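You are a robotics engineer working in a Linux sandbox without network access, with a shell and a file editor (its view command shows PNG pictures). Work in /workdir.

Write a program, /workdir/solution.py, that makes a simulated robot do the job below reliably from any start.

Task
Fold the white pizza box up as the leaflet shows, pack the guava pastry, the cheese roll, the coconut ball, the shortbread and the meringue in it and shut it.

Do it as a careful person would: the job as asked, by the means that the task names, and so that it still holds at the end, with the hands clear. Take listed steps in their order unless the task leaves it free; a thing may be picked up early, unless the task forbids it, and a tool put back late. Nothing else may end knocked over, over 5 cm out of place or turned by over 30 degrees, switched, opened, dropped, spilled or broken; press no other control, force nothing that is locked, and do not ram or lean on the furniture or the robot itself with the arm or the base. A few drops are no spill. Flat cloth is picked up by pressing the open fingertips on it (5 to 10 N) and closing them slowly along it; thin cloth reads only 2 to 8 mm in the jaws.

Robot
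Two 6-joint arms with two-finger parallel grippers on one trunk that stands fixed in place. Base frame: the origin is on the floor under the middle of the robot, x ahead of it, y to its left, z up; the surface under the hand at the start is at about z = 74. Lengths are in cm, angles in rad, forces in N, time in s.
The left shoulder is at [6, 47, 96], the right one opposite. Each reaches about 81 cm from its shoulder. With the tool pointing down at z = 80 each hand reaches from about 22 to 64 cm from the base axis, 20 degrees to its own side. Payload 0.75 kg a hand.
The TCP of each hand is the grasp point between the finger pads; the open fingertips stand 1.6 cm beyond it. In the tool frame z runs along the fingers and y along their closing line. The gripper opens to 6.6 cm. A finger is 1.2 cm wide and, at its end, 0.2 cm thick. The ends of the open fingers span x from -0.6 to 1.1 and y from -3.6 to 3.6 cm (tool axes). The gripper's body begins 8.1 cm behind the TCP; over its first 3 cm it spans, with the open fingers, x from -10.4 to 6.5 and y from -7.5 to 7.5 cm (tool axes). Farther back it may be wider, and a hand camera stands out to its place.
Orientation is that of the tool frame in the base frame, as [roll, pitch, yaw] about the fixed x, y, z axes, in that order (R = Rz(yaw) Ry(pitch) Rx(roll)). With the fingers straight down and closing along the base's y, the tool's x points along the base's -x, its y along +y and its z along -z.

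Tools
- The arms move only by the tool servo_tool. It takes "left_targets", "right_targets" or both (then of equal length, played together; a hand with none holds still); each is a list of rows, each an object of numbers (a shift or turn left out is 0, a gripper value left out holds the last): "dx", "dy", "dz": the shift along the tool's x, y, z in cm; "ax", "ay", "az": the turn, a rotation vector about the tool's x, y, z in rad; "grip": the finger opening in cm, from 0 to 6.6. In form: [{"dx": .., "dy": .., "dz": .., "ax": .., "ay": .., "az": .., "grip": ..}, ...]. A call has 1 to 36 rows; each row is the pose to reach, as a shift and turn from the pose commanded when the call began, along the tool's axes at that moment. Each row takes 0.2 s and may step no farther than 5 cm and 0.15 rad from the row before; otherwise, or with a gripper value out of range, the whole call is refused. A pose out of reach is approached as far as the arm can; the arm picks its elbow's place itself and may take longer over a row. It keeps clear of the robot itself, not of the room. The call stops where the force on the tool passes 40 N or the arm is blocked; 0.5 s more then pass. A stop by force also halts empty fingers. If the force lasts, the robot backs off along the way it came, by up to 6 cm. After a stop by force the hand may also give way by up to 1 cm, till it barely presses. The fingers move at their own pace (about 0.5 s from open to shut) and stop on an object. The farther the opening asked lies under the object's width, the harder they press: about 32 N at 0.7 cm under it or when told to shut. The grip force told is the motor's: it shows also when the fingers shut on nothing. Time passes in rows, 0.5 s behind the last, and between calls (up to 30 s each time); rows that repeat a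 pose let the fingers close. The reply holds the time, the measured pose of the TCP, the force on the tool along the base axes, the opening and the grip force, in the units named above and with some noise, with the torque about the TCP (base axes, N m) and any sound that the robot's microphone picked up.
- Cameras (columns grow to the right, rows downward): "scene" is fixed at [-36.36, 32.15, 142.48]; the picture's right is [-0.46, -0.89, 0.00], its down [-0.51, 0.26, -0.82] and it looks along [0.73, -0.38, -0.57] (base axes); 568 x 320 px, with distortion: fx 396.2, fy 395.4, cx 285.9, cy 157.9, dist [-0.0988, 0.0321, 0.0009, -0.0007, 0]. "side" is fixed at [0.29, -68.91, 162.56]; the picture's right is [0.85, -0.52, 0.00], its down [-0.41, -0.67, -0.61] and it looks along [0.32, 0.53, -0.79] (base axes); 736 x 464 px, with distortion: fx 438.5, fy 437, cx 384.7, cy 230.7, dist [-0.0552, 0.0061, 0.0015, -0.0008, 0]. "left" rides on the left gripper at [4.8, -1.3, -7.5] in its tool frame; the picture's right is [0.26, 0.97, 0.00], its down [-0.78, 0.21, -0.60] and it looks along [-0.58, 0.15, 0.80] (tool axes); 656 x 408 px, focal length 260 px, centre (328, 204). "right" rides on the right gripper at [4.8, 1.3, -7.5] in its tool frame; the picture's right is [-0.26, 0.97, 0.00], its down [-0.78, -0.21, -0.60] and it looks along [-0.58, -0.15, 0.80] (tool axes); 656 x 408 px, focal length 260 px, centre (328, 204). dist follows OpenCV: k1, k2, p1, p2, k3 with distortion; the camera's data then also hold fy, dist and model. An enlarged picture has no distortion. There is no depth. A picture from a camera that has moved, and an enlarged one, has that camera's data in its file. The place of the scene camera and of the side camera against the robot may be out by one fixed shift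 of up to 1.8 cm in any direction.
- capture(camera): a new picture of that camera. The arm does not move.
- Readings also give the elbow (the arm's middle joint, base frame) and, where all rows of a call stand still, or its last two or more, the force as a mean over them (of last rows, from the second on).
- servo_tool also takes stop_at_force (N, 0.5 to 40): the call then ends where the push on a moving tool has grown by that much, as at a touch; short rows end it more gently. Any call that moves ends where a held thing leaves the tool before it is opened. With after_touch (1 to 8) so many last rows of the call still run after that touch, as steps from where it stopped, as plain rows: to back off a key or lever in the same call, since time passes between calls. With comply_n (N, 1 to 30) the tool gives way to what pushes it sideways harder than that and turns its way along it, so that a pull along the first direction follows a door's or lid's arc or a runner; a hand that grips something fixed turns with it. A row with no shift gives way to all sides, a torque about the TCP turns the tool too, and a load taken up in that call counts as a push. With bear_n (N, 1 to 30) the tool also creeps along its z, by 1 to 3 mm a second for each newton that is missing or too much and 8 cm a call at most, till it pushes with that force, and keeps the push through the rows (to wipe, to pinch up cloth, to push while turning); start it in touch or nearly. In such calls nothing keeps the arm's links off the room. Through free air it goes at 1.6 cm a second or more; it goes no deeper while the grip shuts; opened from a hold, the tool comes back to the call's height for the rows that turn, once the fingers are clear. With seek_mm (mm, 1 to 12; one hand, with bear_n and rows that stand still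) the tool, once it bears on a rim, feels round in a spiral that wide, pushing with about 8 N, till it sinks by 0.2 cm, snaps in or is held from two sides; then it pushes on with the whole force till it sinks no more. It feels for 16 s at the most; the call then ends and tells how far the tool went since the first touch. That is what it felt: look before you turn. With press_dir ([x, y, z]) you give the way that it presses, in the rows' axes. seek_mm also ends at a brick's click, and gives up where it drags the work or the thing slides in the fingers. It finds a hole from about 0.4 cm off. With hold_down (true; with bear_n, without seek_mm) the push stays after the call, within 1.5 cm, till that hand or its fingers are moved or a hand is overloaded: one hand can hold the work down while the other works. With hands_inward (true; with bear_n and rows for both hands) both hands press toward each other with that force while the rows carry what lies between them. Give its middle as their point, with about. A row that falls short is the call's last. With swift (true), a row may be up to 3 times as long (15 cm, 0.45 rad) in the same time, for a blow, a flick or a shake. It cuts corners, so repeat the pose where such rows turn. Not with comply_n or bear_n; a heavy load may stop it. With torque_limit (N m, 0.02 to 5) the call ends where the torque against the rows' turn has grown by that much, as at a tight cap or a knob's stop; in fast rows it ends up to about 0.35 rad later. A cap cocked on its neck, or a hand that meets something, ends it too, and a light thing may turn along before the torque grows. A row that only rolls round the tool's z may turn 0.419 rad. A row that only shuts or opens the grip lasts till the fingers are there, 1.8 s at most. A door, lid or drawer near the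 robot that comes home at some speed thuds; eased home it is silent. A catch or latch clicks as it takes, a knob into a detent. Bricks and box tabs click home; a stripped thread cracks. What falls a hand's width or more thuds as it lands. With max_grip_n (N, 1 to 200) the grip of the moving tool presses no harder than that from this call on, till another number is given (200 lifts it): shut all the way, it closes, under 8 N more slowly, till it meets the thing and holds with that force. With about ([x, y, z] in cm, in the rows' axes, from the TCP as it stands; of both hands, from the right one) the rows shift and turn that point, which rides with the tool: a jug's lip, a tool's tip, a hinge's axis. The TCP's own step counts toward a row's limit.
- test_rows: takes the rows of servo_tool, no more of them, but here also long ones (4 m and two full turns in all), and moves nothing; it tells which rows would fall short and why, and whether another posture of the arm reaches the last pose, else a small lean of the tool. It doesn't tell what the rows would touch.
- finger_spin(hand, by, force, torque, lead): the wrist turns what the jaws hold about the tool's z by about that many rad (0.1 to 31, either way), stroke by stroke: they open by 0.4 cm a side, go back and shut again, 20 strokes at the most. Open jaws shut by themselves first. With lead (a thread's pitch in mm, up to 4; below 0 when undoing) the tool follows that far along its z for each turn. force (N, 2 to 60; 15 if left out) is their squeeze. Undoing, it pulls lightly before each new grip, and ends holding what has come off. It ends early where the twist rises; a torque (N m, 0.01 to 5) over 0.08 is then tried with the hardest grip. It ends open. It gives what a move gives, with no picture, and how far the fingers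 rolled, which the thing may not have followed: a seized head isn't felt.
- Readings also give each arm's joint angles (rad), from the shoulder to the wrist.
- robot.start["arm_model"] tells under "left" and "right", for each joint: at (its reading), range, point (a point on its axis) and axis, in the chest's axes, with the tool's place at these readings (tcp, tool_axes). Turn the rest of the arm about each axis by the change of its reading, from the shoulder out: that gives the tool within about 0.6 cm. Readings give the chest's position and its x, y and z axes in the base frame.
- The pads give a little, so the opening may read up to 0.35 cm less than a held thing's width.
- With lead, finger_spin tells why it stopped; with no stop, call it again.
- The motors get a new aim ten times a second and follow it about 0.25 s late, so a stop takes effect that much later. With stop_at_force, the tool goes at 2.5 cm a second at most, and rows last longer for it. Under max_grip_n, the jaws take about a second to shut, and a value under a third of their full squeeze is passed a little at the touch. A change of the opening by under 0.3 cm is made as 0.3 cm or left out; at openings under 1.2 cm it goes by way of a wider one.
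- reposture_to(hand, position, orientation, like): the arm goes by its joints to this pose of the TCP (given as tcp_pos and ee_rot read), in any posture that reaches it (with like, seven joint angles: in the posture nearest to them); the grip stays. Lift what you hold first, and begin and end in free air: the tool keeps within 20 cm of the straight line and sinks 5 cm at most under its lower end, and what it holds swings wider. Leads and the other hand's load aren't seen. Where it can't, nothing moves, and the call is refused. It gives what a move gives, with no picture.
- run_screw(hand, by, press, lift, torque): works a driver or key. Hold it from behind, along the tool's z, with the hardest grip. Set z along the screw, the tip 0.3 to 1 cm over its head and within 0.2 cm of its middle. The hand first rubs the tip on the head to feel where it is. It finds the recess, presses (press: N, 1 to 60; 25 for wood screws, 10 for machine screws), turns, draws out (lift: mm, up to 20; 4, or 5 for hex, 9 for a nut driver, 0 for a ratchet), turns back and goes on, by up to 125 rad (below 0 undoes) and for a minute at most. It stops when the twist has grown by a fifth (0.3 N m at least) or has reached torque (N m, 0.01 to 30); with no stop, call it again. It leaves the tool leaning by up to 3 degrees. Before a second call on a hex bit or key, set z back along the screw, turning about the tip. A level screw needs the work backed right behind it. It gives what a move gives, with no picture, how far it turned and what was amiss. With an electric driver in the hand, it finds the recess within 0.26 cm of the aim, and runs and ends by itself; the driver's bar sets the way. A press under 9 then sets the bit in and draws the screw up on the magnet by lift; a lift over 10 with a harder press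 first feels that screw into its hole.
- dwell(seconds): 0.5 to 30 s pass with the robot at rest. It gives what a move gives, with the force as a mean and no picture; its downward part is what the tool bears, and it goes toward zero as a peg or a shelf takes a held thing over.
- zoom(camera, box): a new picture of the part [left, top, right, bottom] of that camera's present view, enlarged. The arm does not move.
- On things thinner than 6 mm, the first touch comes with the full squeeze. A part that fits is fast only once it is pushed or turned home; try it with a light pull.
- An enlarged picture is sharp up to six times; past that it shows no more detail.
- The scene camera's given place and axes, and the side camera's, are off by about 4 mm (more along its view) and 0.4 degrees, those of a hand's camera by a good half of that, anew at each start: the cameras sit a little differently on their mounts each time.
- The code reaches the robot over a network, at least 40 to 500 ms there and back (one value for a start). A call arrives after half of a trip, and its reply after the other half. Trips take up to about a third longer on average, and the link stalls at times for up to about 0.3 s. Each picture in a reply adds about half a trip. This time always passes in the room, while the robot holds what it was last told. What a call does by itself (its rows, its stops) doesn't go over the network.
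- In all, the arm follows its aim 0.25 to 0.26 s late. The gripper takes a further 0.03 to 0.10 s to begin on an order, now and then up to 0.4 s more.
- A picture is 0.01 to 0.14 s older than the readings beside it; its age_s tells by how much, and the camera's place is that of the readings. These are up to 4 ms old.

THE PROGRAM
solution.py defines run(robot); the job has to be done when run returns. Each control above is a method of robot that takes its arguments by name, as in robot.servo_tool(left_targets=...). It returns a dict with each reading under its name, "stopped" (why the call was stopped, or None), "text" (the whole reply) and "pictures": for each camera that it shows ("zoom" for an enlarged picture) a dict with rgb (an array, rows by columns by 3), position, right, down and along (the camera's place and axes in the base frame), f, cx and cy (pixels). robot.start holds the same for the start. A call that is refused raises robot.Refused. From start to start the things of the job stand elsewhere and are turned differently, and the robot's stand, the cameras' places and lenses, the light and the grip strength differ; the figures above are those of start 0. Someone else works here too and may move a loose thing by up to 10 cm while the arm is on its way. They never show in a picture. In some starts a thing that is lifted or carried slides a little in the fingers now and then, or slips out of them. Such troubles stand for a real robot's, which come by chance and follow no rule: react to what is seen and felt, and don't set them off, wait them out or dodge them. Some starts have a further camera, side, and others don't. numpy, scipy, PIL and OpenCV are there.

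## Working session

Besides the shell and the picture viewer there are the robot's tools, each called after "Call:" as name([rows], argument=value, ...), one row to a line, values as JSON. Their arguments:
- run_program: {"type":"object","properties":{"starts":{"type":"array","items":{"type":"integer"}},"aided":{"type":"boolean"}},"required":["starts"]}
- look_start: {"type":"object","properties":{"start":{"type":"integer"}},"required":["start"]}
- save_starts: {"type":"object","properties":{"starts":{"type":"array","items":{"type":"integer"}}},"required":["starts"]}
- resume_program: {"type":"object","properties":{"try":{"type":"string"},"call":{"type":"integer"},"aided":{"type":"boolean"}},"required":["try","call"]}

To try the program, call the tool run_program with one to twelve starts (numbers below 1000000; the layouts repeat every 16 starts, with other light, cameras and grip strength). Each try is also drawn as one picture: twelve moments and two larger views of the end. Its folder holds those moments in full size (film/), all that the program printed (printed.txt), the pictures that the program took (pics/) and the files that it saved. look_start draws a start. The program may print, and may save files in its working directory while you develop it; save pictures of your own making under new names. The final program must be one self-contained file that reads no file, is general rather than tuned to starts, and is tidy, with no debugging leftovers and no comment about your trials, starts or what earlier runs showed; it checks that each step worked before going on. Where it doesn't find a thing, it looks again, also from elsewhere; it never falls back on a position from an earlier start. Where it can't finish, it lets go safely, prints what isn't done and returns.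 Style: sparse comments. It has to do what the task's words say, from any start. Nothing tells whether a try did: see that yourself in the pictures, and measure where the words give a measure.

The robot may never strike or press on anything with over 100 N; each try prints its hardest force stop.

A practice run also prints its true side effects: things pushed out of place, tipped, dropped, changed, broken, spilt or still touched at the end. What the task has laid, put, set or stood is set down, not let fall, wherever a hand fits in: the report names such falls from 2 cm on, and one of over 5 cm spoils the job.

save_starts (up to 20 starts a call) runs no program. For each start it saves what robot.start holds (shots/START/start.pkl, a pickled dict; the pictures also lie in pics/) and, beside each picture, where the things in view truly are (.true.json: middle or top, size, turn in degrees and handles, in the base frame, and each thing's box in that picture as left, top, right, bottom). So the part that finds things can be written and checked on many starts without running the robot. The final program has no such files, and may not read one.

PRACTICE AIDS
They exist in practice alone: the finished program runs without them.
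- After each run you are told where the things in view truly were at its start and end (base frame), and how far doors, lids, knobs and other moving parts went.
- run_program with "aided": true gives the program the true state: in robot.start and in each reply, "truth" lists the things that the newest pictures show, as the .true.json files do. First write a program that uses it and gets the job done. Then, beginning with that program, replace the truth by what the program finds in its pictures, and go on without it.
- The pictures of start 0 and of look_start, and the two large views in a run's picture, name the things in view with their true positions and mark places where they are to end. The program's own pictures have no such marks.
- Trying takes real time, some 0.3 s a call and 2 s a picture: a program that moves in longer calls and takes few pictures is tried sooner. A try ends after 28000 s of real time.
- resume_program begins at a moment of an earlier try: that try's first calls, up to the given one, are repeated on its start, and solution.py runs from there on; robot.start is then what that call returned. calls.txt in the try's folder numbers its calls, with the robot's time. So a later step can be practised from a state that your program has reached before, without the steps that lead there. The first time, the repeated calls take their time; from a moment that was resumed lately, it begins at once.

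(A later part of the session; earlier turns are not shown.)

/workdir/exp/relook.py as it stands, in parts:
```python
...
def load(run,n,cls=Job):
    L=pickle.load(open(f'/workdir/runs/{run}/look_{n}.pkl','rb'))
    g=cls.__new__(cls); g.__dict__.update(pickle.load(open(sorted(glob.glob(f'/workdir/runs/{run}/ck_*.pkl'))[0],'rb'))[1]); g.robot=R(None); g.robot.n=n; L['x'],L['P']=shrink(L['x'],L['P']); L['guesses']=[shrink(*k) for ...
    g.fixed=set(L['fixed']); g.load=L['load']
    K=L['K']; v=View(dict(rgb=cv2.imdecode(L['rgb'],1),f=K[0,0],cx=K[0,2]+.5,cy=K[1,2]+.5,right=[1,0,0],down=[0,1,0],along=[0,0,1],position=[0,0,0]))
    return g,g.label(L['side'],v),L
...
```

```bash
cd /workdir; sed -n '208,322p' dev/rig.py; python3 - <<'E'
import sys,pickle; sys.path[:0]=['dev','exp']
from job import *
n,d=pickle.load(open('runs/052_start63/ck_368.pkl','rb'))
a=d['arms']['left']; print(a.point, a.range, a.at, a.q, a.cal, a.axis)
E
```

```text
        return dict(x=np.r_[self.x[:FOLD.start], guess[FOLD]] + gain @ y, P=P - gain @ (S - np.linalg.inv(H)) @ gain.T, before=P,
                    score=sum(scores) - 3 * surprise, share=np.mean(shares), missing=sum(missing, []), surprise=surprise,
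                    count=((trust > 0) & (abs(e) < 1.5)).sum(), poses=poses, folds=folds)

    def plan(self, arm, path, speed=2.5, spin=0.11):
        """Rows of joint angles, opening and push through (pose, opening[, push]) points."""
        rows, q, last, grip, push = [], arm.aim, arm.pose(arm.aim), arm.grip, arm.push
        for T, opening, *more in path:
            d = gap(last, T)
            load = more[0] if more else np.zeros(6)
            opening = grip if opening is None else opening
            n = max(1, int(np.ceil(max(np.linalg.norm(d[:3]) / speed, np.linalg.norm(d[3:]) / spin,
                                       np.linalg.norm((load - push)[:3]) / 7) - 0.01)))
            u0 = 0.0
            for end in np.arange(1, n + 1) / n:
                while u0 < end:
                    u = end
                    ahead, miss = arm.solve(nudge(last, d * u), q)
                    parts = np.ceil(abs(ahead - q).max() / (1.6 * spin))
                    if parts > 1:
                        u = u0 + (end - u0) / parts
                        ahead, miss = arm.solve(nudge(last, d * u), q)
                    if miss > 0.1 or not arm.allows(ahead) or len(rows) > 400:
                        raise OutOfReach(f'{arm.side} hand: {T[:3, 3].round(1)}')
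                    q, u0 = ahead, u
                    rows.append((q, grip + (opening - grip) * u, push + (load - push) * u))
            last, grip, push = T, opening, load
        return rows

    def targets(self, arm, rows):
        """Rows for the robot, each joint led by its friction band and by the push wanted."""
        out, before = [], np.eye(4)
        for q, grip, push in rows:
            lead = arm.lead(q, push)
            arm.way = np.clip(arm.way + (q + lead - arm.aim - arm.led) / np.radians(0.15), -1, 1)
            T = arm.chain(q + lead + arm.bias + arm.band * arm.way)[0]
            arm.aim, arm.grip, arm.push, arm.led = q, grip, push, lead
            step = gap(before, inv(arm.sent) @ T)
            before = nudge(before, step / max(1.0, np.linalg.norm(step[:3]) / 4.9, np.linalg.norm(step[3:]) / 0.147))
            out.append(dict(zip(('dx', 'dy', 'dz', 'ax', 'ay', 'az', 'grip'), map(float, [*gap(np.eye(4), before), np.clip(grip, 0, 6.6)]))))
        return out + out[-1:], arm.sent @ before

    def send(self, plans, onward=True, **options):
        """Play joint rows. A stop relaxes both arms; if card merely slid out of the jaws, they go on."""
        first, total = 0, max(len(p) for p in plans.values())
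        while first < total:
            holds = {s: [(a.aim, a.grip, a.push)] * 2 for s, a in self.arms.items() if s not in plans and a.push.any()}
            calls = {s: self.targets(self.arms[s], [rows[min(k, len(rows) - 1)] for k in range(first, min(first + 34, total))])
                     for s, rows in plans.items()}
            self.reply = self.robot.servo_tool(**{s + '_targets': c[0] for s, c in calls.items()}, **options)
            self.clicks += self.reply['text'].count('click')
            for side, arm in self.arms.items():
                arm.read(self.reply)
                arm.sent = calls[side][1] if side in calls else arm.sent
            if not self.reply['stopped'] and 'out of reach' not in self.reply['text']:
                first += 34
                continue
            for side in self.arms if self.reply['stopped'] else plans:
                self.arms[side].settle()
            slid = re.search(r'row (\d+) .*held thing left', self.reply['text'])
            if slid and holds:
                self.send(holds)
            if not (slid and onward):
                return False
            first = max(first + 1, min(first + int(slid[1]), first + 34, total - 2))
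        return True

    def move(self, side, path, speed=2.5, spin=0.11, **options):
        return self.send({side: self.plan(self.arms[side], path, speed, spin)}, **options)

    def route(self, side, poses, opening=None, straight=True):
        """Straight lines or the joints' own arcs through free air, the wrist turning within its range."""
        arm = self.arms[side]
        path, q = [], arm.aim
        for T in poses:
            goal = arm.posture(T)
            if goal is None:
                raise OutOfReach(f'{side} hand: {T[:3, 3].round(1)}')
            p0 = arm.pose(q)[:3, 3]
            n = int(abs(goal - q)[3:].max() / 0.5 if straight else abs(goal - q).max() / 0.1) + 1
            for u in np.arange(1, n + 1) / n:
                P = arm.pose(q + u * (goal - q))
                path.append((frame(P[:3, :3], p0 + u * (T[:3, 3] - p0)) if straight else P, opening))
            q = goal
        return path

    def travel(self, side, poses, opening=None, speed=3.8):
        arm = self.arms[side]
        try:
            rows = self.plan(arm, self.route(side, poses, opening), speed, 0.125)
        except OutOfReach:
            rows = self.plan(arm, self.route(side, poses, opening, False), speed, 0.125)
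        ok = self.send({side: rows})
        if ok:
            self.learn(side)
        return ok

    def learn(self, side):
        """In free air, what is left between aim and reading is the servo's own error."""
        arm = self.arms[side]
        for j in range(6):
            h = np.array([1.0, arm.way[j]])
            P = arm.doubt[j] + np.diag(np.radians([0.08, 0.02]) ** 2)
            gain = P @ h / (h @ P @ h + np.radians(0.12) ** 2)
            arm.bias[j], arm.band[j] = [arm.bias[j], arm.band[j]] + gain * (arm.aim[j] - arm.q[j])
            arm.doubt[j] = P - np.outer(gain, h @ P)
        arm.band = np.clip(arm.band, 0.001, 0.02)

    def error(self, side):
        arm = self.arms[side]
        return gap(arm.pose(arm.aim), arm.pose())


class OutOfReach(Exception):
    pass
[[  6.0094    47.0088    91.19    ]
 [  6.0094    47.0088    96.      ]
 [ 12.19792   39.607562 125.02    ]
 [ 25.004856  24.285    126.12    ]
 [ 31.413324  16.623718 126.67    ]
 [ 31.273358  16.793746 116.2     ]] [[-3.05433  3.05433]
 [-1.81514  1.22173]
 [ 0.03491  3.10669]
 [-3.05433  3.05433]
 [-1.8326   2.19911]
 [-3.05433  3.05433]] [8.74240e-01 1.25140e-01 1.39050e+00 3.50000e-04 1.64707e+00 8.70570e-01] [ 1.13409373  1.10481156  0.53126229 -0.00327624  1.50637191  1.20371026] [-1.90805758e-02 -1.27452089e-03 -6.66284093e-04 -1.88717871e-03
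  1.24939411e-02 -2.44088856e-02  5.86734211e-03  1.13258853e-01
 -3.46887941e-01 -1.59825253e-03  1.72478733e-03 -6.21426823e-05
 -1.38560551e+00 -3.66631834e-01  1.13091067e-01] [[ 0.00000000e+00  0.00000000e+00 -1.00000000e+00]
 [ 7.67192643e-01  6.41416752e-01  0.00000000e+00]
 [ 7.67192643e-01  6.41416752e-01  0.00000000e+00]
 [-6.40444508e-01  7.66025355e-01 -5.50998011e-02]
 [ 7.67192608e-01  6.41416723e-01 -2.99986036e-04]
 [ 1.37964794e-02 -1.60023881e-02  9.99776765e-01]]
```

```bash
cd /workdir; cat lg.py; for s in "49 519 560" "51 419 470" "55 489 651"; do set -- $s; echo == $1; python3 lg.py 052_start$1 $2 $3 back,lid,flap,wing+,wing- behind,shut | cut -c1-200; done
```

```text
import sys,re
run,a,b=sys.argv[1],int(sys.argv[2]),int(sys.argv[3]); keep=sys.argv[4].split(',') if len(sys.argv)>4 else None; skip=sys.argv[5].split(',') if len(sys.argv)>5 else []
n=0
for l in open(f'/workdir/runs/{run}/log.txt'):
    m=re.search(r'#(\d+)',l); n=int(m.group(1)) if m else n
    if not a<=n<=b or any(l.strip().startswith(k) for k in skip): continue
    l=l.rstrip()
    if keep: l=re.sub(r' ([a-z]+)([+-]?)=[-0-9!]+',lambda m:m.group(0) if m.group(1) in keep else '',l)
    l=re.sub(r' t\d+ ',' ',l); l=re.sub(r'\) \([^)]*\) e',') e',l) if re.search(r'w-?0\.0',l) else l
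    l=l.replace('-0.0','0').replace(' 0.0 0.0)',')').replace(' 0.1 0.0)',')').replace('0.0','0'); l=re.sub(r' +',' ',l)
    print(l[:230])
== 49
 spot l #519 che* (31.7 -7.0 105) m0.10 e(0.1 -0.8) | sho* (25.1 -8.4 0) m04 e(0.1 -0.8) | mer* (38.3 -8.3 0) m09 e(0.2 -0.7)
DONE packing the pastries #519 r (-1.7 -34.4 28.5) (-1.7 -41.0 28.5) e(0.1 0.4 0.5) F(-3 0 -3) w6.60/0 box(31.8 -10 0) flap=82 back=27
 ok r #522 n339 s0.92 u5 at(31.8 -9.9 0) off(0) back=26 flap=83
anchor (-90, 43, 90) #524 l (-1.4 10.7 2.9) e(-0.9 1.6 -2.4) F(-1 2 2) w00/0 box(31.8 -10 0)
over #527 r (0.5 -3.4 16.6) e(0.5 -0.6 -0.4) F(-4 -5 0) w00/18 box(31.9 -8.6 1.0) lid=23 flap=82
wings #528 r (0.5 -0.5 14.7) e(0.5 -0.4 -0.3) F(-5 -5 2) w00/18 box(31.9 -8.6 1.0) lid=38 flap=82
wings #529 r (3.4 1.2 14.1) e(0) F(5 2 1) w00/0 box(34.5 -7.1 13.0) lid=41 flap=82 stopped in row 10 (right hand): the force on the tool passed its limit at 40 N (the readings are from after th
 NO r #535 n103 s0.45 u1 at(30.9 -10.3 0.4) off(-3.3 -1.0 -9.6) back=95 lid=101!17 flap=90!82
 ok r #535 n384 s0.72 u27 at(34.0 -9.9 8.0) off(-0.2 -0.6 -2.0) back=42 lid=26!17 flap=74!82
seen #535 r (-8.0 4.2 27.4) (-8.8 -2.3 27.4) e(-0.3 -0.2 0.4) F(-4 -6 -4) w6.60/0 box(34.2 -9.3 10) flap=82 lid=17
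anchor (-90, 43, 90) #537 l (-0.4 8.7 5.8) e(0.1 -0.4 0.5) F(1 1 18) w00/0 box(34.2 -9.3 10)
over #540 r (0.1 -3.2 17.4) e(0.1 -0.3 0.4) F(-4 -2 0) w00/18 box(34.2 -9.3 10) lid=29 flap=82
wings #541 r (0.1 -0.3 15.4) e(0.1 -0.2 0.4) F(-6 -4 0) w00/18 box(34.2 -9.3 10) lid=40 flap=82
wings #542 r (1.8 0.4 15.1) e(0) F(1 -2 2) w04/1 box(35.6 -8.6 15.0) lid=42 flap=82 stopped in row 8 (right hand): the force on the tool passed its limit at 40 N (the readings are from after the
 ok r #548 n379 s0.86 u21 at(35.4 -8.9 14.9) off(-0.1 -0.2 -0.1) back=39 lid=27!19 flap=70!82
seen #548 r (-6.8 3.3 27.2) (-7.7 -3.2 27.2) e(0.3 -0.1 0.2) F(-5 -6 -3) w6.56/0 box(35.5 -8.7 15.0) flap=82 lid=19
anchor (-90, 43, 90) #550 l (-0.5 8.9 5.5) e(0 -0.2 0.1) F(0 2 19) w00/0 box(35.5 -8.7 15.0)
over #553 r (0.2 -3.1 17.1) e(0.2 -0.2 0.1) F(-6 -3 1) w00/17 box(35.5 -8.7 15.0) lid=31 flap=82
wings #554 r (0.3 -0.4 15.3) e(0.3 -0.3 0.3) F(-6 -3 1) w00/17 box(35.5 -8.7 15.0) lid=41 flap=82
wings #555 r (2.1 -0.1 15.2) e(0) F(5 1 1) w00/0 box(37.1 -7.9 21.0) lid=42 flap=82 stopped in row 8 (right hand): the force on the tool passed its limit at 40 N (the readings are from after the
== 51
 ok r #419 n305 s0.93 u2 at(32.2 -10 0) off(0.4 -0.8 -1.0)
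 spot r #419 sho* (25.5 -7.5 0) m03 e(0.1 0.2) | coc* (38.7 -12.8 0) m05 e(-0.1 0) | che* (32.3 -6.0 90) m0.12 e(0.1 0.1) | gua* (32.0 -13.9 15) m04 e(0 0.1) | mer* (38.6 -7.6 0) m09 e(-0.1 0)
DONE packing the pastries #419 r (-5.1 -1.4 18.3) (0.3 -5.3 18.4) e(-0.1 -0.1 -0.4) F(-5 -5 -1) w6.60/0 box(31.8 -9.2 1.0) back=27
 ok r #421 n391 s0.96 u1 at(32.4 -10 -0.6) off(0.6 -0.8 -1.6) back=26
anchor (-90, 43, 90) #423 l (-1.1 10.6 2.9) e(-0.6 1.5 -2.5) F(1 -1 2) w00/0 box(31.8 -9.3 1.0)
over #426 r (0.3 -3.5 16.8) e(0.3 -0.6 -0.2) F(-5 -6 -1) w00/26 box(31.3 -8.6 -3.0) lid=26 flap=69
wings #427 r (0.4 -0.7 14.9) e(0.4 -0.5 -0.1) F(-4 -5 2) w00/26 box(31.3 -8.6 -3.0) lid=40 flap=69
wings #428 r (3.3 1.3 14.5) e(0) F(4 3 2) w00/0 box(34.1 -7.1 9.0) lid=42 flap=69 stopped in row 10 (right hand): the force on the tool passed its limit at 40 N (the readings are from after th
 NO r #434 n128 s0.52 u3 at(33.9 -10 1.0) off(0 -1.0 -8.0) back=101 lid=89!18 flap=90!69
 ok r #434 n500 s0.91 u26 at(34.4 -10 6.7) off(0.5 -1.0 -2.3) back=40 lid=27!18 flap=77!69
seen #434 r (-7.8 4.4 27.2) (-8.6 -2.2 27.1) e(-0.3 0 0.1) F(-4 -6 -2) w6.60/0 box(33.9 -9.0 9.0) flap=69 lid=18
anchor (-90, 43, 90) #436 l (-0.5 8.9 5.5) e(0 -0.2 0.2) F(-1 5 21) w00/0 box(33.9 -9.0 9.0)
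over #439 r (0.2 -3.2 17.4) e(0.2 -0.3 0.3) F(-4 -3 1) w00/25 box(33.9 -9.0 9.0) lid=30 flap=69
wings #440 r (0.2 -0.3 15.5) e(0.2 -0.2 0.4) F(-5 -4 1) w00/25 box(33.9 -9.0 9.0) lid=41 flap=69
wings #441 r (1.0 0.8 14.4) e(0) F(5 4 -1) w00/0 box(34.6 -8.7 11.0) lid=46 flap=69 stopped in row 8 (right hand): the force on the tool passed its limit at 40 N (the readings are from after the
 ok r #447 n470 s0.91 u3 at(35.1 -9.5 9.3) off(0.5 -0.8 -1.7) back=43 lid=20 flap=70
seen #447 r (-6.4 2.9 27.9) (-6.8 -3.7 27.8) e(0.2 -0.3 0.8) F(-4 -6 -4) w6.57/0 box(34.6 -8.7 11.0) flap=69 lid=20
anchor (-90, 43, 90) #449 l (-0.6 9.1 5.4) e(-0.1 0 0) F(-2 5 20) w00/8 box(34.6 -8.7 11.0)
over #452 r (0.4 -3.4 17.4) e(0.4 -0.5 0.3) F(-5 -4 0) w00/26 box(34.6 -8.8 11.0) lid=33 flap=69
wings #453 r (0.5 -0.6 15.4) e(0.5 -0.5 0.4) F(-5 -3 1) w00/26 box(34.6 -8.8 11.0) lid=41 flap=69
wings #454 r (0.6 2.4 11.7) e(0.6 -0.3 0.6) F(-4 -5 3) w00/26 box(34.6 -8.8 11.0) lid=60 flap=69
tucked #455 l (-0.5 8.2 10) e(0 0.1 -0.2) F(-4 7 2) w00/7 box(34.6 -8.8 11.0) flap=95 lid=61
lowered #456 r (0.6 3.5 8.9) e(0.6 -0.2 0.8) F(-6 -5 5) w00/26 box(34.7 -8.8 11.0) flap=96 lid=73
lowered #457 r (0.8 3.9 7.5) e(0.8 -0.2 0.8) F(-2 -3 4) w00/26 box(34.9 -8.9 11.0) flap=96 lid=79
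lowered #458 r (0.8 3.8 7.3) e(0.8 -0.2 0.6) F(-2 -2 4) w00/27 box(35.0 -9.5 11.0) flap=96 lid=80
pressed #461 r (0.4 3.6 5.4) e(0.4 -0.5 -0.3) F(2 1 4) w00/25 box(35.0 -9.6 11.0) lid=88 flap=92
 ok r #466 n218 s0.87 u1 at(35.3 -10.3 9.6) off(0.3 -0.7 -1.4) back=88 lid=86 flap=77!92
seen #466 r (-5.9 3.8 27.3) (-5.9 -2.8 27.3) e(0.2 -0.3 0.3) F(-4 -7 -3) w6.60/0 box(35.0 -9.6 11.0) lid=88 flap=92
anchor (-90, 43, 90) #468 l (-0.4 9.2 5.2) e(0.1 0.1 -0.1) F(-2 5 20) w00/7 box(35.0 -9.6 11.0) flap=92 lid=88
== 55
 ok r #489 n288 s0.93 u0 at(29.8 -10.4 3.9) off(-0.5 0 -0.1)
 spot r #489 sho* (23.8 -15.1 0) m03 e(-0.1 0) | che* (29.2 -6.7 93) m0.10 e(-0.1 0) | coc* (35.7 -6.9 0) m08 e(-0.1 0.1) | gua* (35.9 -12.3 33) m05 e(0 0.1) | mer* (30.2 -14.6 0) m05 e(-0.2 0.1)
DONE packing the pastries #489 r (-1.8 -4.8 18.8) (4.2 -2.2 18.8) e(-0.1 0.2 0) F(-4 -5 -0) w6.60/0 box(30.3 -10.4 4.0) back=26
 ok r #491 n297 s0.97 u0 at(29.9 -10.4 3.9) off(-0.4 0 -0.1) back=25
anchor (-90, 43, 90) #493 l (-0.3 9.2 5.3) e(0.2 0.1 -0.1) F(1 1 18) w01/0 box(30.3 -10.4 4.0)
over #496 r (0.2 -3.2 17.3) e(0.2 -0.3 0.3) F(-4 -5 -1) w00/0 box(30.3 -10.4 4.0) lid=27 flap=84
wings #497 r (0.2 -0.3 15.3) e(0.2 -0.1 0.3) F(-4 -5 2) w00/0 box(30.3 -10.4 4.0) lid=42 flap=84
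wings #498 r (0.3 2.6 11.6) e(0.3 -0.1 0.4) F(-4 -6 1) w01/0 box(30.3 -10.4 4.0) lid=62 flap=84
tucked #499 l (-0.3 8.3 10) e(0.2 0.2 -0.2) F(-3 8 3) w00/0 box(30.3 -10.4 4.0) flap=96 lid=62
lowered #500 r (0.5 3.7 8.9) e(0.5 0 0.8) F(-5 -6 7) w01/0 box(30.4 -10.4 4.0) flap=94 lid=73
lowered #501 r (0.6 4.2 7.3) e(0.6 0.1 0.6) F(-1 -2 3) w01/0 box(30.6 -10.2 4.0) flap=96 lid=80
pressed #504 r (0 3.8 5.2) e(0 -0.4 -0.5) F(1 -0 2) w00/0 box(30.6 -10.3 4.0) lid=90 flap=90
 ok r #509 n290 s0.89 u4 at(30 -10.3 3.8) off(-0.6 0 -0.2) back=57 lid=48!52 flap=75!84
seen #509 r (-6.0 3.0 27.4) (-6.0 -3.6 27.3) e(0.1 -0.3 0.4) F(-4 -6 -3) w6.60/0 box(30.6 -10.3 4.0) flap=84 lid=52
anchor (-90, 43, 90) #511 l (-0.2 9.2 5.4) e(0.3) F(-0 2 21) w00/5 box(30.6 -10.3 4.0) flap=84
over #514 r (0.1 -2.9 17.3) e(0.1 0 0.3) F(-5 -5 1) w00/0 box(30.6 -10.3 4.0) flap=84 lid=60
wings #515 r (0.4 -0.9 18.1) e(0) F(2 2 2) w00/0 box(30.9 -10.2 5.0 0.6 3.0) flap=84 lid=58 stopped in row 7 (right hand): the force on the tool passed its limit at 40 N (the readings are from after t
 ok r #521 n294 s0.91 u5 at(30.3 -10.1 3.8) off(-0.5 -0.1 -0.2) back=54 lid=51 flap=77!84
seen #521 r (-6.2 2.9 27.2) (-6.3 -3.7 27.2) e(0.1 -0.2 0.2) F(-3 -6 -2) w6.60/0 box(30.8 -10 4.0) flap=84 lid=52
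anchor (-90, 43, 90) #523 l (-0.5 9.1 5.4) e(0 0 0.1) F(0 -0 15) w00/6 box(30.8 -10 4.0) flap=84
over #526 r (0.1 -3.0 17.1) e(0.1 -0.2 0.1) F(-4 -5 0) w01/0 box(30.8 -10 4.0) flap=84 lid=60
wings #527 r (1.0 -1.2 17.7) e(0) F(1 0 2) w00/0 box(31.7 -9.7 6.0 0.7 4.0) flap=84 lid=59 stopped in row 8 (right hand): the force on the tool passed its limit at 42 N (the readings are from after th
 ok r #533 n314 s0.90 u6 at(31.0 -9.7 5.2) off(-0.5 -0.2 0.2) back=54 lid=52 flap=77!84
seen #533 r (-6.3 3.1 27.0) (-6.5 -3.5 27.0) e(0.3 0 0) F(-4 -6 -2) w6.60/0 box(31.5 -9.5 5.0) flap=84 lid=52
anchor (-90, 43, 90) #535 l (-0.4 9.3 5.3) e(0 0.2 0) F(1 2 18) w08/0 box(31.5 -9.5 5.0) flap=84
over #538 r (0.1 -2.9 17.5) e(0.1 0 0.5) F(-4 -4 0) w04/0 box(31.5 -9.5 5.0) flap=84 lid=60
wings #539 r (0.5 -0.9 18.3) e(0) F(2 1 2) w01/0 box(31.9 -9.4 6.0 0.8 5.0) flap=84 lid=59 stopped in row 8 (right hand): the force on the tool passed its limit at 40 N (the readings are from after th
 ok r #545 n309 s0.91 u5 at(31.2 -9.4 5.0) off(-0.5 -0.1 0) back=54 lid=51 flap=77!84
seen #545 r (-6.4 2.9 27.3) (-6.4 -3.7 27.3) e(-0.1 0 0.3) F(-4 -6 -4) w6.60/0 box(31.7 -9.3 5.0) flap=84 lid=52
TROUBLE shutting the lid: Unfinished('the lid does not stay shut') #545 r (-6.4 2.9 27.3) (-6.4 -3.7 27.3) e(-0.1 0 0.3) F(-4 -6 -4) w6.60/0 box(31.7 -9.3 5.0) flap=84 lid=52
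 NO r #549 n145 s0.52 u6 at(62.2 -55.2 20.7) off(30.5 -45.9 15.7) flap=77!84
 ok r #551 n195 s0.83 u0 at(31.3 -9.3 5.0) off(-0.4 0 0) flap=90!84
 ok r #553 n239 s0.87 u3 at(31.2 -9.3 5.3) off(-0.5 0 0.3) back=52 lid=53 flap=88!84
anchor (-90, 43, 90) #555 l (-0.5 9.2 5.3) e(0 0.1 -0.1) F(1 1 17) w00/8 box(31.7 -9.3 5.0) flap=84 lid=52
over #558 r (0.1 -2.9 17.3) e(0.1 0 0.2) F(-5 -6 1) w01/0 box(31.7 -9.2 5.0) flap=84 lid=60
wings #559 r (0.6 -0.8 18.1) e(0) F(1 -0 3) w01/0 box(32.1 -9.1 6.0 0.9 5.0) flap=84 lid=59 stopped in row 8 (right hand): the force on the tool passed its limit at 40 N (the readings are from after t
 ok r #565 n423 s0.90 u5 at(31.3 -9.1 4.7) off(-0.5 -0.2 -0.3) back=54 lid=51 flap=77!84
seen #565 r (-6.0 3.1 27.0) (-5.9 -3.5 27.0) e(0.1 0.1 0) F(-4 -6 -3) w6.60/0 box(31.8 -8.9 5.0) flap=84 lid=52
anchor (-90, 43, 90) #567 l (-0.4 8.9 5.4) e(0.1 -0.2 0.1) F(3 -4 16) w03/0 box(31.8 -8.9 5.0) flap=84
over #570 r (0.1 -3.0 17.5) e(0.1 -0.1 0.4) F(-4 -3 1) w03/0 box(31.8 -8.9 5.0) flap=84 lid=60
wings #571 r (0.5 -0.6 18.2) e(0) F(2 0 4) w00/0 box(32.1 -8.7 6.0 0.9 5.0) flap=84 lid=60 stopped in row 8 (right hand): the force on the tool passed its limit at 40 N (the readings are from after th
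 ok r #577 n245 s0.89 u4 at(31.2 -8.2 4.3) off(-0.6 0.1 0.3) back=56 lid=49!52 flap=74!84
seen #577 r (-5.9 2.1 27.5) (-5.8 -4.4 27.4) e(0.2 -0.3 0.5) F(-3 -6 -2) w6.57/0 box(31.8 -8.3 4.0) flap=84 lid=52
anchor (-90, 43, 90) #579 l (-0.1 9.3 5.3) e(0.4 0.2 -0.1) F(2 -2 15) w00/7 box(31.8 -8.3 4.0 0.1 1.0) flap=84
over #582 r (0.3 -2.9 17.5) e(0.3 0 0.5) F(-5 -4 1) w00/6 box(31.8 -8.2 4.0) flap=84 lid=60
wings #583 r (0.6 -0.2 18.5) e(0) F(3 0 3) w00/0 box(32.1 -8.1 5.0 1.2 7.0) flap=84 lid=59 stopped in row 8 (right hand): the force on the tool passed its limit at 40 N (the readings are from after th
 ok r #589 n369 s0.91 u5 at(31.2 -8.0 3.1) off(-0.6 -0.1 0.1) back=54 lid=51 flap=78!84
seen #589 r (-5.8 2.9 27.3) (-5.8 -3.7 27.3) e(0.2 -0.1 0.3) F(-4 -7 -3) w6.57/0 box(31.8 -7.9 3.0) flap=84 lid=52
anchor (-90, 43, 90) #591 l (-0.1 9.2 5.4) e(0.4) F(1 -0 18) w00/5 box(31.8 -7.9 3.0) flap=84
over #594 r (0.3 -3.1 17.4) e(0.3 -0.2 0.4) F(-4 -4 1) w00/7 box(31.7 -7.9 3.0) flap=84 lid=59
wings #595 r (0.6 -0.5 18.2) e(0) F(2 1 2) w00/0 box(32.0 -7.8 4.0 1.1 6.0) flap=84 lid=59 stopped in row 8 (right hand): the force on the tool passed its limit at 40 N (the readings are from after th
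 ok r #601 n289 s0.90 u6 at(31.2 -7.5 2.4) off(-0.5 0.1 0.4) back=51 lid=53 flap=79!84
seen #601 r (-6.0 2.3 27.4) (-6.0 -4.2 27.4) e(0 -0.4 0.4) F(-4 -7 -3) w6.57/0 box(31.7 -7.6 2.0) flap=84 lid=52
TROUBLE shutting the lid: Unfinished('the lid does not stay shut') #601 r (-6.0 2.3 27.4) (-6.0 -4.2 27.4) e(0 -0.4 0.4) F(-4 -7 -3) w6.57/0 box(31.7 -7.6 2.0) flap=84 lid=52
 NO r #605 n119 s0.55 u1 at(60.8 -56.1 30.7) off(29.1 -48.5 28.7) flap=79!84
 ok r #607 n154 s0.81 u0 at(31.2 -7.6 2.1) off(-0.5 0 0.1) flap=79!84
 ok r #609 n217 s0.85 u2 at(31.2 -7.6 2.1) off(-0.5 0 0.1) back=51 flap=81!84
anchor (-90, 43, 90) #611 l (-0.6 9.2 5.2) e(-0.1 0.1 -0.1) F(1 -2 17) w00/6 box(31.7 -7.6 2.0) flap=84 lid=52
over #614 r (0.3 -3.0 17.6) e(0.3 -0.1 0.6) F(-5 -4 -0) w00/7 box(31.7 -7.6 2.0) flap=84 lid=60
wings #615 r (0.6 -0.1 18.7) e(0) F(0 1 2) w00/0 box(32.0 -7.5 3.0 1.2 7.0) flap=84 lid=59 stopped in row 8 (right hand): the force on the tool passed its limit at 40 N (the readings are from after th
 ok r #621 n315 s0.90 u5 at(31.1 -7.2 1.0) off(-0.6) back=53 lid=52 flap=77!84
seen #621 r (-6.0 2.6 27.5) (-5.9 -4.0 27.5) e(-0.1 -0.2 0.5) F(-4 -7 -3) w6.59/0 box(31.7 -7.2 1.0) flap=84 lid=52
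anchor (-90, 43, 90) #623 l (-0.3 9.2 5.3) e(0.2 0.1 -0.1) F(2 -4 16) w00/4 box(31.6 -7.2 1.0) flap=84
over #626 r (0.2 -3.2 17.2) e(0.2 -0.3 0.2) F(-5 -4 0) w00/0 box(31.6 -7.2 1.0) flap=84 lid=60
wings #627 r (0.5 0 18.4) e(0) F(0 -0 4) w01/0 box(31.8 -7.0 1.0 1.4 8.0) flap=84 lid=59 stopped in row 8 (right hand): the force on the tool passed its limit at 40 N (the readings are from after the
 ok r #633 n319 s0.88 u4 at(31.0 -6.6 0.3) off(-0.6 0.1 0.3) back=55 lid=50 flap=75!84
seen #633 r (-5.6 2.2 27.3) (-5.6 -4.4 27.3) e(0.4 -0.5 0.3) F(-2 -7 -3) w6.60/0 box(31.6 -6.7 0) flap=84 lid=52
anchor (-90, 43, 90) #635 l (-0.5 9.3 5.1) e(0 0.2 -0.2) F(-1 2 18) w03/0 box(31.6 -6.7 0) flap=84
over #638 r (0.3 -2.9 17.6) e(0.3 0 0.5) F(-5 -5 -0) w03/0 box(31.6 -6.7 0) flap=84 lid=60
wings #639 r (0.6 0.3 16.2) e(0.6 0.4 1.2) F(-0 -0 4) w07/0 box(31.8 -6.6 1.0) flap=84 lid=58
wings #640 r (0.4 2.9 11.7) e(0.4 0.2 0.5) F(-4 -5 1) w03/0 box(31.8 -6.6 1.0) flap=84 lid=69
tucked #641 l (-0.3 8.2 10.1) e(0.2 0.1 -0.1) F(-3 7 3) w03/0 box(31.8 -6.7 0) flap=85 lid=69
lowered #642 r (0.5 4.0 8.6) e(0.5 0.2 0.5) F(-3 -4 2) w04/0 box(31.8 -6.7 1.0) flap=94 lid=80
lowered #643 r (0.5 4.4 7.3) e(0.5 0.3 0.6) F(-2 -6 3) w04/0 box(31.8 -6.8 1.0) flap=91 lid=84
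pressed #646 r (-0.2 3.6 4.9) e(-0.2 -0.6 -0.9) F(1 0 2) w03/0 box(31.8 -6.9 1.0) lid=94 flap=86
 ok r #651 n212 s0.92 u6 at(31.2 -7.5 0.6) off(-0.6 -0.6 -0.4) back=94 lid=87!94 flap=55!86
seen #651 r (-5.9 4.1 27.3) (-6.1 -2.5 27.3) e(0.2 -0.1 0.3) F(-4 -8 -4) w6.57/0 box(31.8 -6.9 1.0) lid=94 flap=86
DONE shutting the lid #651 r (-5.9 4.1 27.3) (-6.1 -2.5 27.3) e(0.2 -0.1 0.3) F(-4 -8 -4) w6.57/0 box(31.8 -6.9 1.0) lid=94 flap=86
LEFT []
end 16:56:18 3276 cpu 102
```

```bash
cd /workdir; ls runs/052_start49/film runs/052_start49/pics | tail -32 | tr '\n' ' '; cat mont.py; grep -n "wing" runs/052_start49/log.txt | grep -E "ok r|NO r" | tail -12 | cut -c1-150; grep -E "^DONE (creas|rais)" runs/052_start{49,51,55,50,52}/log.txt | sed -E 's/.*start([0-9]+).*box\(([^)]*)\)/\1 \2/' | cut -c1-150
```

```text
575_left.json 575_left.png 578_right.json 578_right.png 592_right.json 592_right.png 606_right.json 606_right.png 619_right.json 619_right.png 633_right.json 633_right.png 637_right.json 637_right.png 639_right.json 639_right.png 641_right.json 641_right.png 643_right.json 643_right.png 645_right.json 645_right.png 653_right.json 653_right.png 655_right.json 655_right.png 657_right.json 657_right.png 659_right.json 659_right.png 661_right.json 661_right.png import cv2,glob,sys,numpy as np
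run,a,b=sys.argv[1],int(sys.argv[2]),int(sys.argv[3]); k=float(sys.argv[4]) if len(sys.argv)>4 else .55
fs=sorted(glob.glob(f'/workdir/runs/{run}/pics/*.png'),key=lambda f:int(f.split('/')[-1].split('_')[0]))[a:b or None]
ims=[cv2.resize(cv2.imread(f),(int(656*k),int(408*k)),interpolation=cv2.INTER_AREA) for f in fs]
for im,f in zip(ims,fs): cv2.putText(im,f.split('/')[-1],(3,14),0,.5,(0,0,255),1)
c=int(1460/(656*k))
while len(ims)%c: ims.append(ims[0]*0)
cv2.imwrite('/workdir/v.png',np.vstack([np.hstack(ims[i:i+c]) for i in range(0,len(ims),c)])); print(len(fs))
332:   ok r #548 n379 s0.86 u21 at(35.4 -8.9 14.9) off(-0.1 -0.2 -0.1) back=39 lid=27!19 flap=70!82 wing+=82 bear-=86!90 wing-=86!93
339:   ok r #561 n357 s0.89 u17 at(36.8 -8.2 20.8) off(-0.1 -0.1 -0.2) back=39 lid=28!20 flap=71!82 wing+=80 bear-=86!90 wing-=87!93
346:   ok r #574 n343 s0.86 u16 at(38.2 -7.4 26.3) off(-0.1 -0.2 -0.7) back=39 lid=29!20 flap=76!82 wing+=83 bear-=86!90 wing-=87!93
349:   NO r #578 n197 s0.47 u1 at(49.6 -20.4 49.3) off(11.3 -13.2 22.3) back=39!44 lid=29!20 flap=77!82 wing+=82!71 bear-=86!90 wing-=86!93
350:   NO r #580 n151 s0.36 u4 at(51.8 -26.2 59.2) off(13.5 -19.0 32.2) back=39!44 lid=30!20 flap=76!82 bear+=86!90 wing+=82!71 bear-=86!90 wing-=87!9
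351:   NO r #582 n205 s0.38 u3 at(64.0 -45.4 75.0) off(25.7 -38.2 48.0) lid=29!20 flap=76!82 bear-=86!90 wing-=90!93
352:   ok r #584 n535 s0.98 u3 at(38.3 -7.3 26.2) off(-0.0 -0.1 -0.8) back=41!44 lid=24!20 flap=78!82 wing+=82!71 bear-=86!90 wing-=93
353:   ok r #586 n325 s0.90 u7 at(38.2 -7.3 26.6) off(-0.1 -0.1 -0.4) back=42 flap=81 bear+=87!90 wing+=77!71 bear-=86!90
356:   NO r #593 n210 s0.49 u0 at(49.8 -20.8 51.2) off(11.5 -13.6 24.2) bear+=68 wing+=77!71 bear-=86!90
357:   NO r #595 n140 s0.33 u4 at(52.0 -25.3 49.7) off(13.7 -18.1 22.7) bear+=87!90 wing+=76!71 bear-=86!90
359:   ok r #599 n508 s0.98 u1 at(38.2 -7.3 26.5) off(-0.1 -0.1 -0.5) wing+=76!71 bear-=86!90
360:   ok r #601 n326 s0.89 u2 at(38.2 -7.3 26.5) off(-0.1 -0.1 -0.5) back=43 bear+=87!90 wing+=74!71 bear-=87!90
49 41.3 -34.0 3.0 0.0 0.0 top=75 front=32 fear+=62 fear-=64 side+=70 side-=70 bear+=63 bear-=62
49 39.0 -26.3 -5.0 0.0 0.0 bear-=90 side-=89 bear+=90 wing-=93 fear-=90 top=82 inner=97
49 31.8 -10.0 0.0 0.0 0.0 bear-=90 wing-=93 back=27 side-=89 top=82 bear+=90 flap=82 wing+=72
51 39.5 -31.6 1.0 0.1 0.0 top=74 front=32 fear+=61 fear-=67 side+=70 side-=71 bear+=66 bear-=62
51 38.7 -23.8 -6.0 0.0 0.0 bear-=90 side-=89 bear+=90 wing-=93 fear-=90 top=82 inner=97
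51 31.8 -9.3 1.0 0.0 0.0 bear-=90 wing-=93 back=27 bear+=90 side-=89 top=82 wing+=71 flap=69
55 42.3 -32.9 3.0 0.1 0.0 top=69 front=34 fear+=61 fear-=64 side+=68 side-=69 bear+=65 bear-=66
55 40.1 -24.6 -2.0 0.0 0.0 bear-=90 side-=89 bear+=90 wing-=95 top=82 fear-=90 inner=97
55 32.5 -9.2 1.0 0.0 0.0 wing-=95 bear-=90 flap=84 wing+=94 back=28 bear+=90 side-=89 top=82
50 36.9 -34.1 -9.0 0.1 0.0 top=60 front=48 fear+=71 fear-=72 side+=71 side-=72 bear+=66 bear-=61
50 34.9 -25.6 -13.0 0.0 0.0 bear-=91 side-=89 bear+=90 wing-=93 top=82 fear-=90 inner=97
50 32.0 -10.1 4.0 0.0 0.0 bear-=91 wing-=93 back=27 top=82 bear+=90 side-=89 wing+=95 flap=74
52 43.4 -32.7 3.0 0.1 0.0 top=75 front=32 fear+=62 fear-=66 side+=70 side-=72 bear+=64 bear-=62
52 39.8 -26.0 -5.0 0.0 0.0 bear-=90 side-=89 bear+=90 wing-=92 top=82 fear-=90 inner=97
52 32.5 -11.6 1.0 0.0 0.0 bear-=90 wing-=92 back=26 bear+=90 wing+=99 top=82 side-=89 flap=72
```

View /workdir/runs/052_start49/film.png

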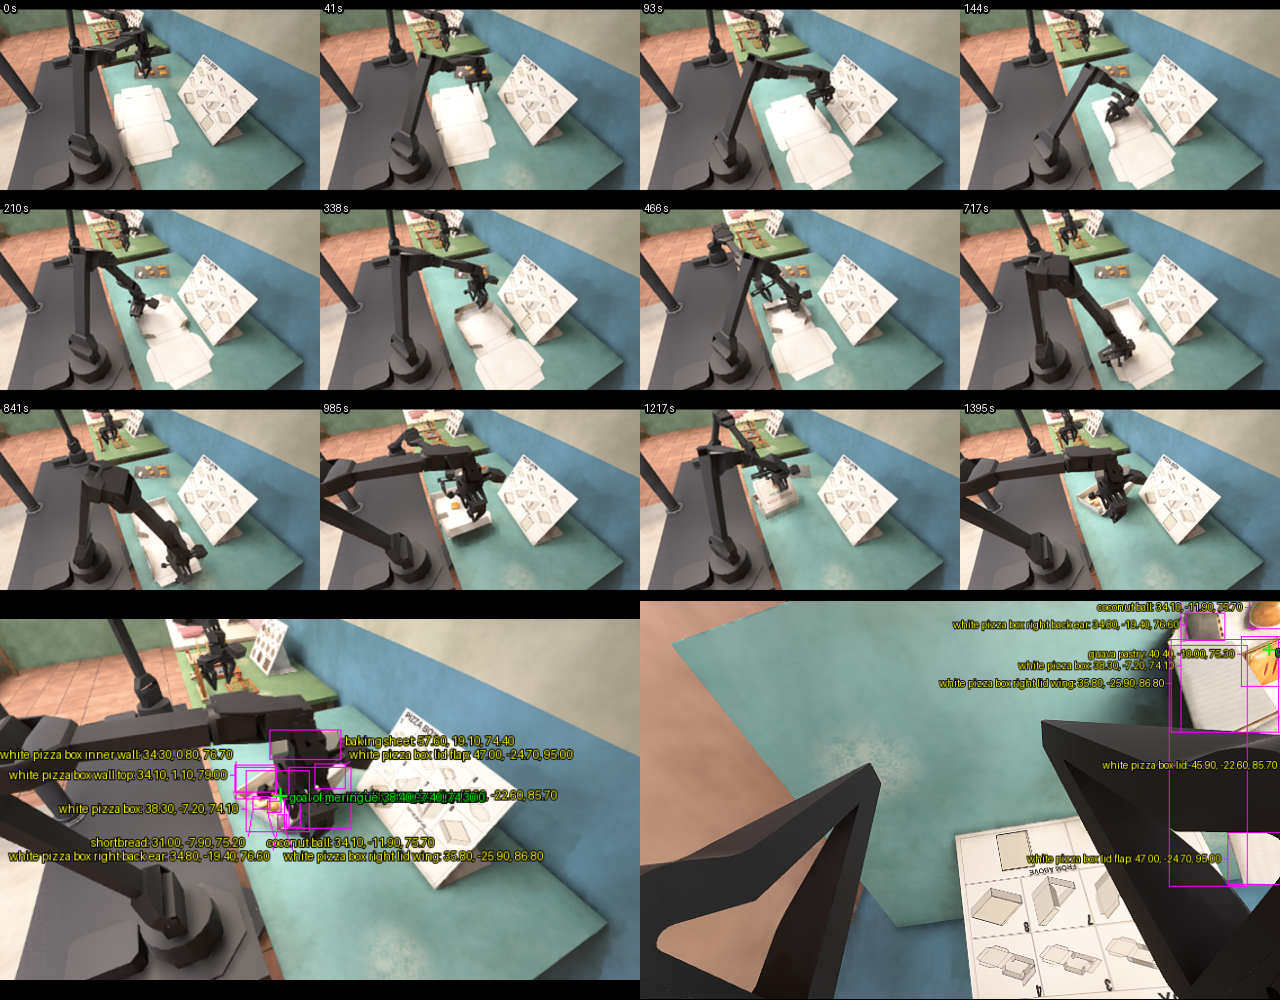

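```bash
cd /workdir; for s in "49 325 365" "51 250 292" "50 290 345"; do set -- $s; echo == $1; python3 lg.py 052_start$1 $2 $3 wing close,tilt,up | sed -E 's/ box\([^)]*\)//' | cut -c1-170; done
```

```text
== 49
 ok r #327 n396 s0.96 u0 at(41.8 -28.7 0.7) off(-0.1 -0.1 -0.3) wing-=93
 ok r #329 n131 s0.84 u0 at(41.8 -28.6 0.7) off(-0.1 0 -0.3)
carried box #332 r (7.7 -3.2 7.5) (14.3 -3.2 7.4) e(-0.1 -0.2 -0.4) F(1 1 -5) w6.60/0
 ok r #333 n125 s0.86 u0 at(40.4 -29.0 0.3) off(-0.1 -0.1 0.3)
 ok r #335 n214 s0.95 u1 at(40.5 -28.9 0.1) off(0 0 0.1)
 ok r #340 n235 s0.94 u0 at(40 -29.0 -0.4) off(0 -0.1 -0.4) wing+=14
 ok r #342 n71 s0.90 u0 at(39.9 -28.8 0) off(-0.1)
 NO r #347 n30 s0.32 u1 at(40.4 -28.5 -1.2) off(1.8 -0.1 1.8) wing+=78!43
 ok r #347 n92 s0.73 u3 at(38.7 -28.4 -3.1) off(0.1 0 -0.1) wing+=45 wing-=-4!93
sweep 3.4 133 #349 r (8.6 -25.0 2.0) (7.0 -25.0 0.3) e(-0.2 0 -0.3) F(2 -0 22) w2.29/0 wing+=138 wing-=93
 ok r #352 n85 s0.86 u0 at(38.8 -28.4 -3.1) off(0.5 -0.1 -0.1) wing+=91!73 wing-=87!93
 ok r #354 n72 s1.00 u0 at(38.3 -28.3 -3.1) off(0 0 -0.1) wing+=74 wing-=87!93
 NO r #359 n35 s0.51 u1 at(38.4 -27.3 -3.4) off(-0.1 -1.2 -0.4) wing+=100!72 wing-=87!93
 ok r #359 n59 s0.98 u3 at(38.4 -26.1 -3.5) off(-0.1 0 -0.5) wing-=87!93
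 ok r #364 n99 s0.89 u2 at(38.4 -26.1 -3.7) off(-0.2 -0.2 0.3) wing-=87!93
== 51
carried box #250 r (-14.2 -3.1 7.8) (-7.7 -3.2 7.9) e(0.2 -0.2 0) F(1 -1 -4) w6.57/0 wing-=93
 ok r #251 n156 s0.95 u0 at(41.4 -29.0 -3.5) off(0 -0.9 -0.5)
 ok r #253 n122 s0.87 u0 at(41.4 -29.1 -3.6) off(0 -1.0 -0.6)
carried box #256 r (7.8 -3.2 7.3) (14.4 -3.2 7.3) e(-0.1 -0.2 -0.5) F(1 -0 -5) w6.60/0
 ok r #257 n123 s0.86 u0 at(41.0 -29.2 -3.8) off(0 -1.1 -0.8)
 ok r #259 n123 s0.86 u0 at(41.0 -29.2 -3.9) off(0 -1.1 -0.9)
carried box #262 r (7.9 -3.2 7.7) (14.5 -3.2 7.7) e(0 -0.2 -0.1) F(-0 0 -4) w6.60/0
 ok r #263 n123 s0.86 u0 at(40.9 -29.2 -4.1) off(0 -1.1 -1.1)
 ok r #265 n209 s0.88 u0 at(40.8 -29.4 -4.3) off(-0.1 -1.3 -1.3)
 ok r #270 n186 s0.92 u1 at(39.8 -29.2 -4.3) off(-0.2 -1.2 -1.3) wing+=17!12
 ok r #272 n73 s0.89 u0 at(39.8 -28.7 -4.0) off(-0.2 -0.7 -1.0) wing+=18!12
 NO r #277 n48 s0.49 u1 at(40.8 -28.4 -4.8) off(2.7 -0.9 -0.8) wing+=82!39 wing-=60!93
 ok r #277 n94 s0.83 u5 at(38.2 -28.2 -5.2) off(0.1 -0.7 -1.2) wing+=42
sweep 3.2 133 #279 r (8.6 -24.8 1.8) (7.0 -24.7 0.1) e(-0.3 0.2 -0.5) F(1 -3 18) w2.37/0 wing+=135 wing-=93
 ok r #282 n94 s0.87 u0 at(38.4 -28.1 -5.5) off(0.5 -0.7 -0.5) wing+=93!71 wing-=85!93
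 ok r #284 n70 s1.00 u1 at(37.7 -28.1 -5.6) off(-0.2 -0.7 -0.6) wing+=74!71 wing-=85!93
 ok r #289 n67 s1.00 u1 at(37.9 -27.1 -5.9) off(-0.3 -0.7 -0.9) wing+=74!71 wing-=85!93
== 50
 ok r #291 n234 s0.95 u1 at(40.4 -29.2 -4.0) off(0.3) wing+=2
 ok r #296 n219 s0.93 u1 at(40.4 -29.2 -4.1) off(0.4 0.1 -0.1) wing+=2
 ok r #301 n212 s0.94 u2 at(39.9 -29.1 -4.6) off(0.4 0.1 -0.6) wing+=3
 ok r #306 n223 s0.94 u2 at(39.6 -28.9 -4.8) off(0.3 0.1 0.2) wing+=2
 ok r #311 n209 s0.94 u1 at(39.6 -28.8 -4.8) off(0.4 0.2 0.2) wing+=1
 ok r #316 n233 s0.95 u1 at(39.2 -28.6 -5.0) off(0.4 0.3 0) wing+=1
 ok r #321 n220 s0.95 u1 at(39.1 -28.7 -5.0) off(0.3 0.2 0) wing+=1 wing-=93
 ok r #326 n231 s0.95 u1 at(39.0 -28.6 -4.9) off(0.4 0.2 0.1) wing+=0 wing-=93
 ok r #331 n223 s0.95 u1 at(39.1 -28.6 -4.9) off(0.4 0.2 0.1) wing+=0 wing-=93
 ok r #336 n217 s0.95 u1 at(39.1 -28.6 -5.0) off(0.4 0.2 0) wing+=0 wing-=93
 ok r #341 n222 s0.96 u1 at(39.0 -28.5 -5.0) off(0.3 0.3 0) wing+=-0 wing-=93
```

```bash
cd /workdir; python3 lg.py 052_start50 268 322 wing up | grep -v "ok r" | sed -E 's/ box\([^)]*\)//; s/wing-=93//' | cut -c1-170; echo; python3 lg.py 052_start50 396 440 wing up | sed -E 's/ box\([^)]*\)//; s/wing-=93//' | cut -c1-170
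```

```text
sweep 2.8 133 #271 r (-8.9 -24.9 1.7) (-7.6 -24.9 0.3) e(0.2 0.1 -0.2) F(-7 1 17) w1.87/0 wing-=140
flatten 5.3 #275 r (-7.9 -24.9 0.5) (-5.3 -25.0 0.5) e(0 0.1 0.2) F(-3 0 29) w2.62/3 wing-=172
carried box #283 r (-14.2 -3.1 7.9) (-7.7 -3.2 8.0) e(0.2 -0.1 0.1) F(-0 -1 -4) w6.55/0 
close #287 r (8.7 -24.9 0.1) (14.7 -24.9 -0.1) e(0.4 0.1 -0.1) F(10 -1 13) w6.07/9 
tilt #288 r (8.7 -24.9 0.2) (12.6 -24.9 1.5) e(-0.7 0.1 -0.6) F(-3 -1 30) w4.18/0 
close #292 r (8.9 -26.4 0.1) (14.7 -26.4 -0.1) e(0.4 0.1 -0.1) F(10 -2 11) w5.83/9 
tilt #293 r (8.9 -26.4 0.2) (12.7 -26.5 1.5) e(-0.7 0.1 -0.5) F(-2 -1 28) w4.08/0 
close #297 r (8.2 -23.4 0.2) (14.5 -23.4 -0.1) e(0 0.1 -0.1) F(8 -1 8) w6.24/7 
tilt #298 r (8.0 -23.3 0.2) (12.1 -23.4 1.6) e(-0.9 0.1 -0.5) F(2 -1 22) w4.32/0 
close #302 r (8.9 -25.0 0.1) (14.5 -25.0 -0.2) e(0.4 0 -0.1) F(9 -1 10) w5.69/5 
tilt #303 r (8.9 -25.0 0.2) (12.5 -25.0 1.5) e(-0.7 0 -0.5) F(1 -1 23) w3.82/0 
close #307 r (8.7 -26.5 0.2) (14.7 -26.4 0) e(0.3 0.1 -0.1) F(8 -1 11) w6.00/9 
tilt #308 r (8.7 -26.5 0.2) (12.7 -26.5 1.6) e(-0.7 0 -0.5) F(2 -2 23) w4.22/0 
close #312 r (8.5 -23.4 0.2) (14.5 -23.4 -0.1) e(0.2 0.1 -0.1) F(10 -1 9) w6.00/10 
tilt #313 r (8.4 -23.3 0.2) (12.4 -23.3 1.6) e(-0.8 0.2 -0.5) F(4 -0 19) w4.18/0 
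close #317 r (8.5 -25.0 0.1) (14.7 -25.0 0) e(0.3 0 -0.1) F(7 -1 12) w6.14/10 
tilt #318 r (8.6 -25.0 0.2) (12.5 -25.0 1.6) e(-0.8 0 -0.6) F(-0 -2 24) w4.20/0 
close #322 r (8.8 -26.4 0.2) (14.6 -26.4 -0.1) e(0.4 0.1 -0.1) F(11 -1 10) w5.86/9 

 ok r #396 n224 s0.95 u0 at(36.0 -27.3 -7.3) off(0.3 0.2 -0.3) wing+=-0 
close #397 r (8.4 -26.3 0.2) (14.6 -26.3 0) e(0.2 0.2 -0.1) F(11 -0 11) w6.24/9 wing+=2 
tilt #398 r (8.4 -26.3 0.2) (12.8 -26.3 1.5) e(-0.7 0.2 -0.4) F(3 0 27) w4.58/0 
 ok r #401 n234 s0.95 u1 at(35.9 -27.3 -7.2) off(0.3 0.2 -0.2) wing+=-1 
TROUBLE creasing the wings and the flap: Unfinished('the wing+ does not stay up') #401 r (8.0 -25.1 8.2) (14.6 -25.1 8.2) e(-0.2 -0.1 -0.1) F(2 -0 3) w6.60/0 
 ok r #406 n405 s0.97 u1 at(36.0 -27.3 -7.4) off(0.4 0.2 -0.4) 
 ok r #408 n219 s0.96 u0 at(36.0 -27.3 -7.3) off(0.4 0.2 -0.3)
close #409 r (8.5 -24.9 0.2) (14.6 -24.9 0) e(0.2 0.1 0) F(4 -1 18) w6.12/9 
tilt #410 r (8.6 -24.9 0.2) (12.9 -25.0 1.5) e(-0.6 0 -0.4) F(1 -2 32) w4.56/0 
 ok r #413 n227 s0.96 u0 at(36.0 -27.2 -7.3) off(0.4 0.3 -0.3) wing+=-0
close #414 r (8.7 -26.4 0.2) (14.7 -26.4 0) e(0.4 0.1 0) F(10 -1 12) w6.02/9 
tilt #415 r (8.7 -26.4 0.2) (12.9 -26.5 1.5) e(-0.7 0.1 -0.4) F(3 -2 28) w4.39/0 
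 ok r #418 n221 s0.96 u1 at(35.9 -27.3 -7.2) off(0.3 0.2 -0.2) wing+=-1
close #419 r (8.3 -23.5 0.2) (14.6 -23.5 0) e(0.1 0 -0.1) F(9 -3 11) w6.34/10 
tilt #420 r (8.2 -23.5 0.2) (12.9 -23.5 1.6) e(-0.7 0 -0.4) F(5 -2 24) w4.85/0 wing+=6 
 ok r #423 n222 s0.97 u1 at(35.9 -27.2 -7.3) off(0.4 0.3 -0.3) wing+=4
close #424 r (8.6 -25.1 0.2) (14.4 -25.1 -0.1) e(0.2 -0.1 -0.1) F(7 -1 11) w5.76/8 wing+=6 
tilt #425 r (8.6 -25.1 0.2) (13.8 -25.1 1.9) e(-0.1 -0.1 -0.1) F(12 -2 20) w5.45/10 wing+=37 
 ok r #428 n213 s0.96 u0 at(35.6 -27.1 -7.5) off(0.4 0.3 -0.5) wing+=14
close #429 r (8.3 -26.5 0.3) (14.4 -26.6 0.2) e(0.2 0 -0.1) F(10 -2 11) w6.19/8 wing+=15 
tilt #430 r (8.5 -26.5 0.4) (11.4 -26.5 3.2) e(0 0 -0.4) F(8 -1 12) w3.94/3 wing+=67 
 ok r #433 n131 s0.90 u2 at(34.9 -26.6 -9.9) off(0.2 0.1 0.1) wing+=37!34
sweep 3.0 133 #435 r (7.5 -24.9 0.3) (9.0 -24.9 1.9) e(-0.1 0.1 -0.3) F(0 -0 21) w2.21/0 wing+=132 
 ok r #438 n160 s0.88 u2 at(34.8 -26.4 -10.9) off(0.3 0.2 0.1) wing+=72
flatten 5.3 #440 r (5.7 -24.8 0.5) (8.1 -24.8 0.6) e(0.3 0.2 0.2) F(-5 -0 24) w2.47/0 wing+=172 
```

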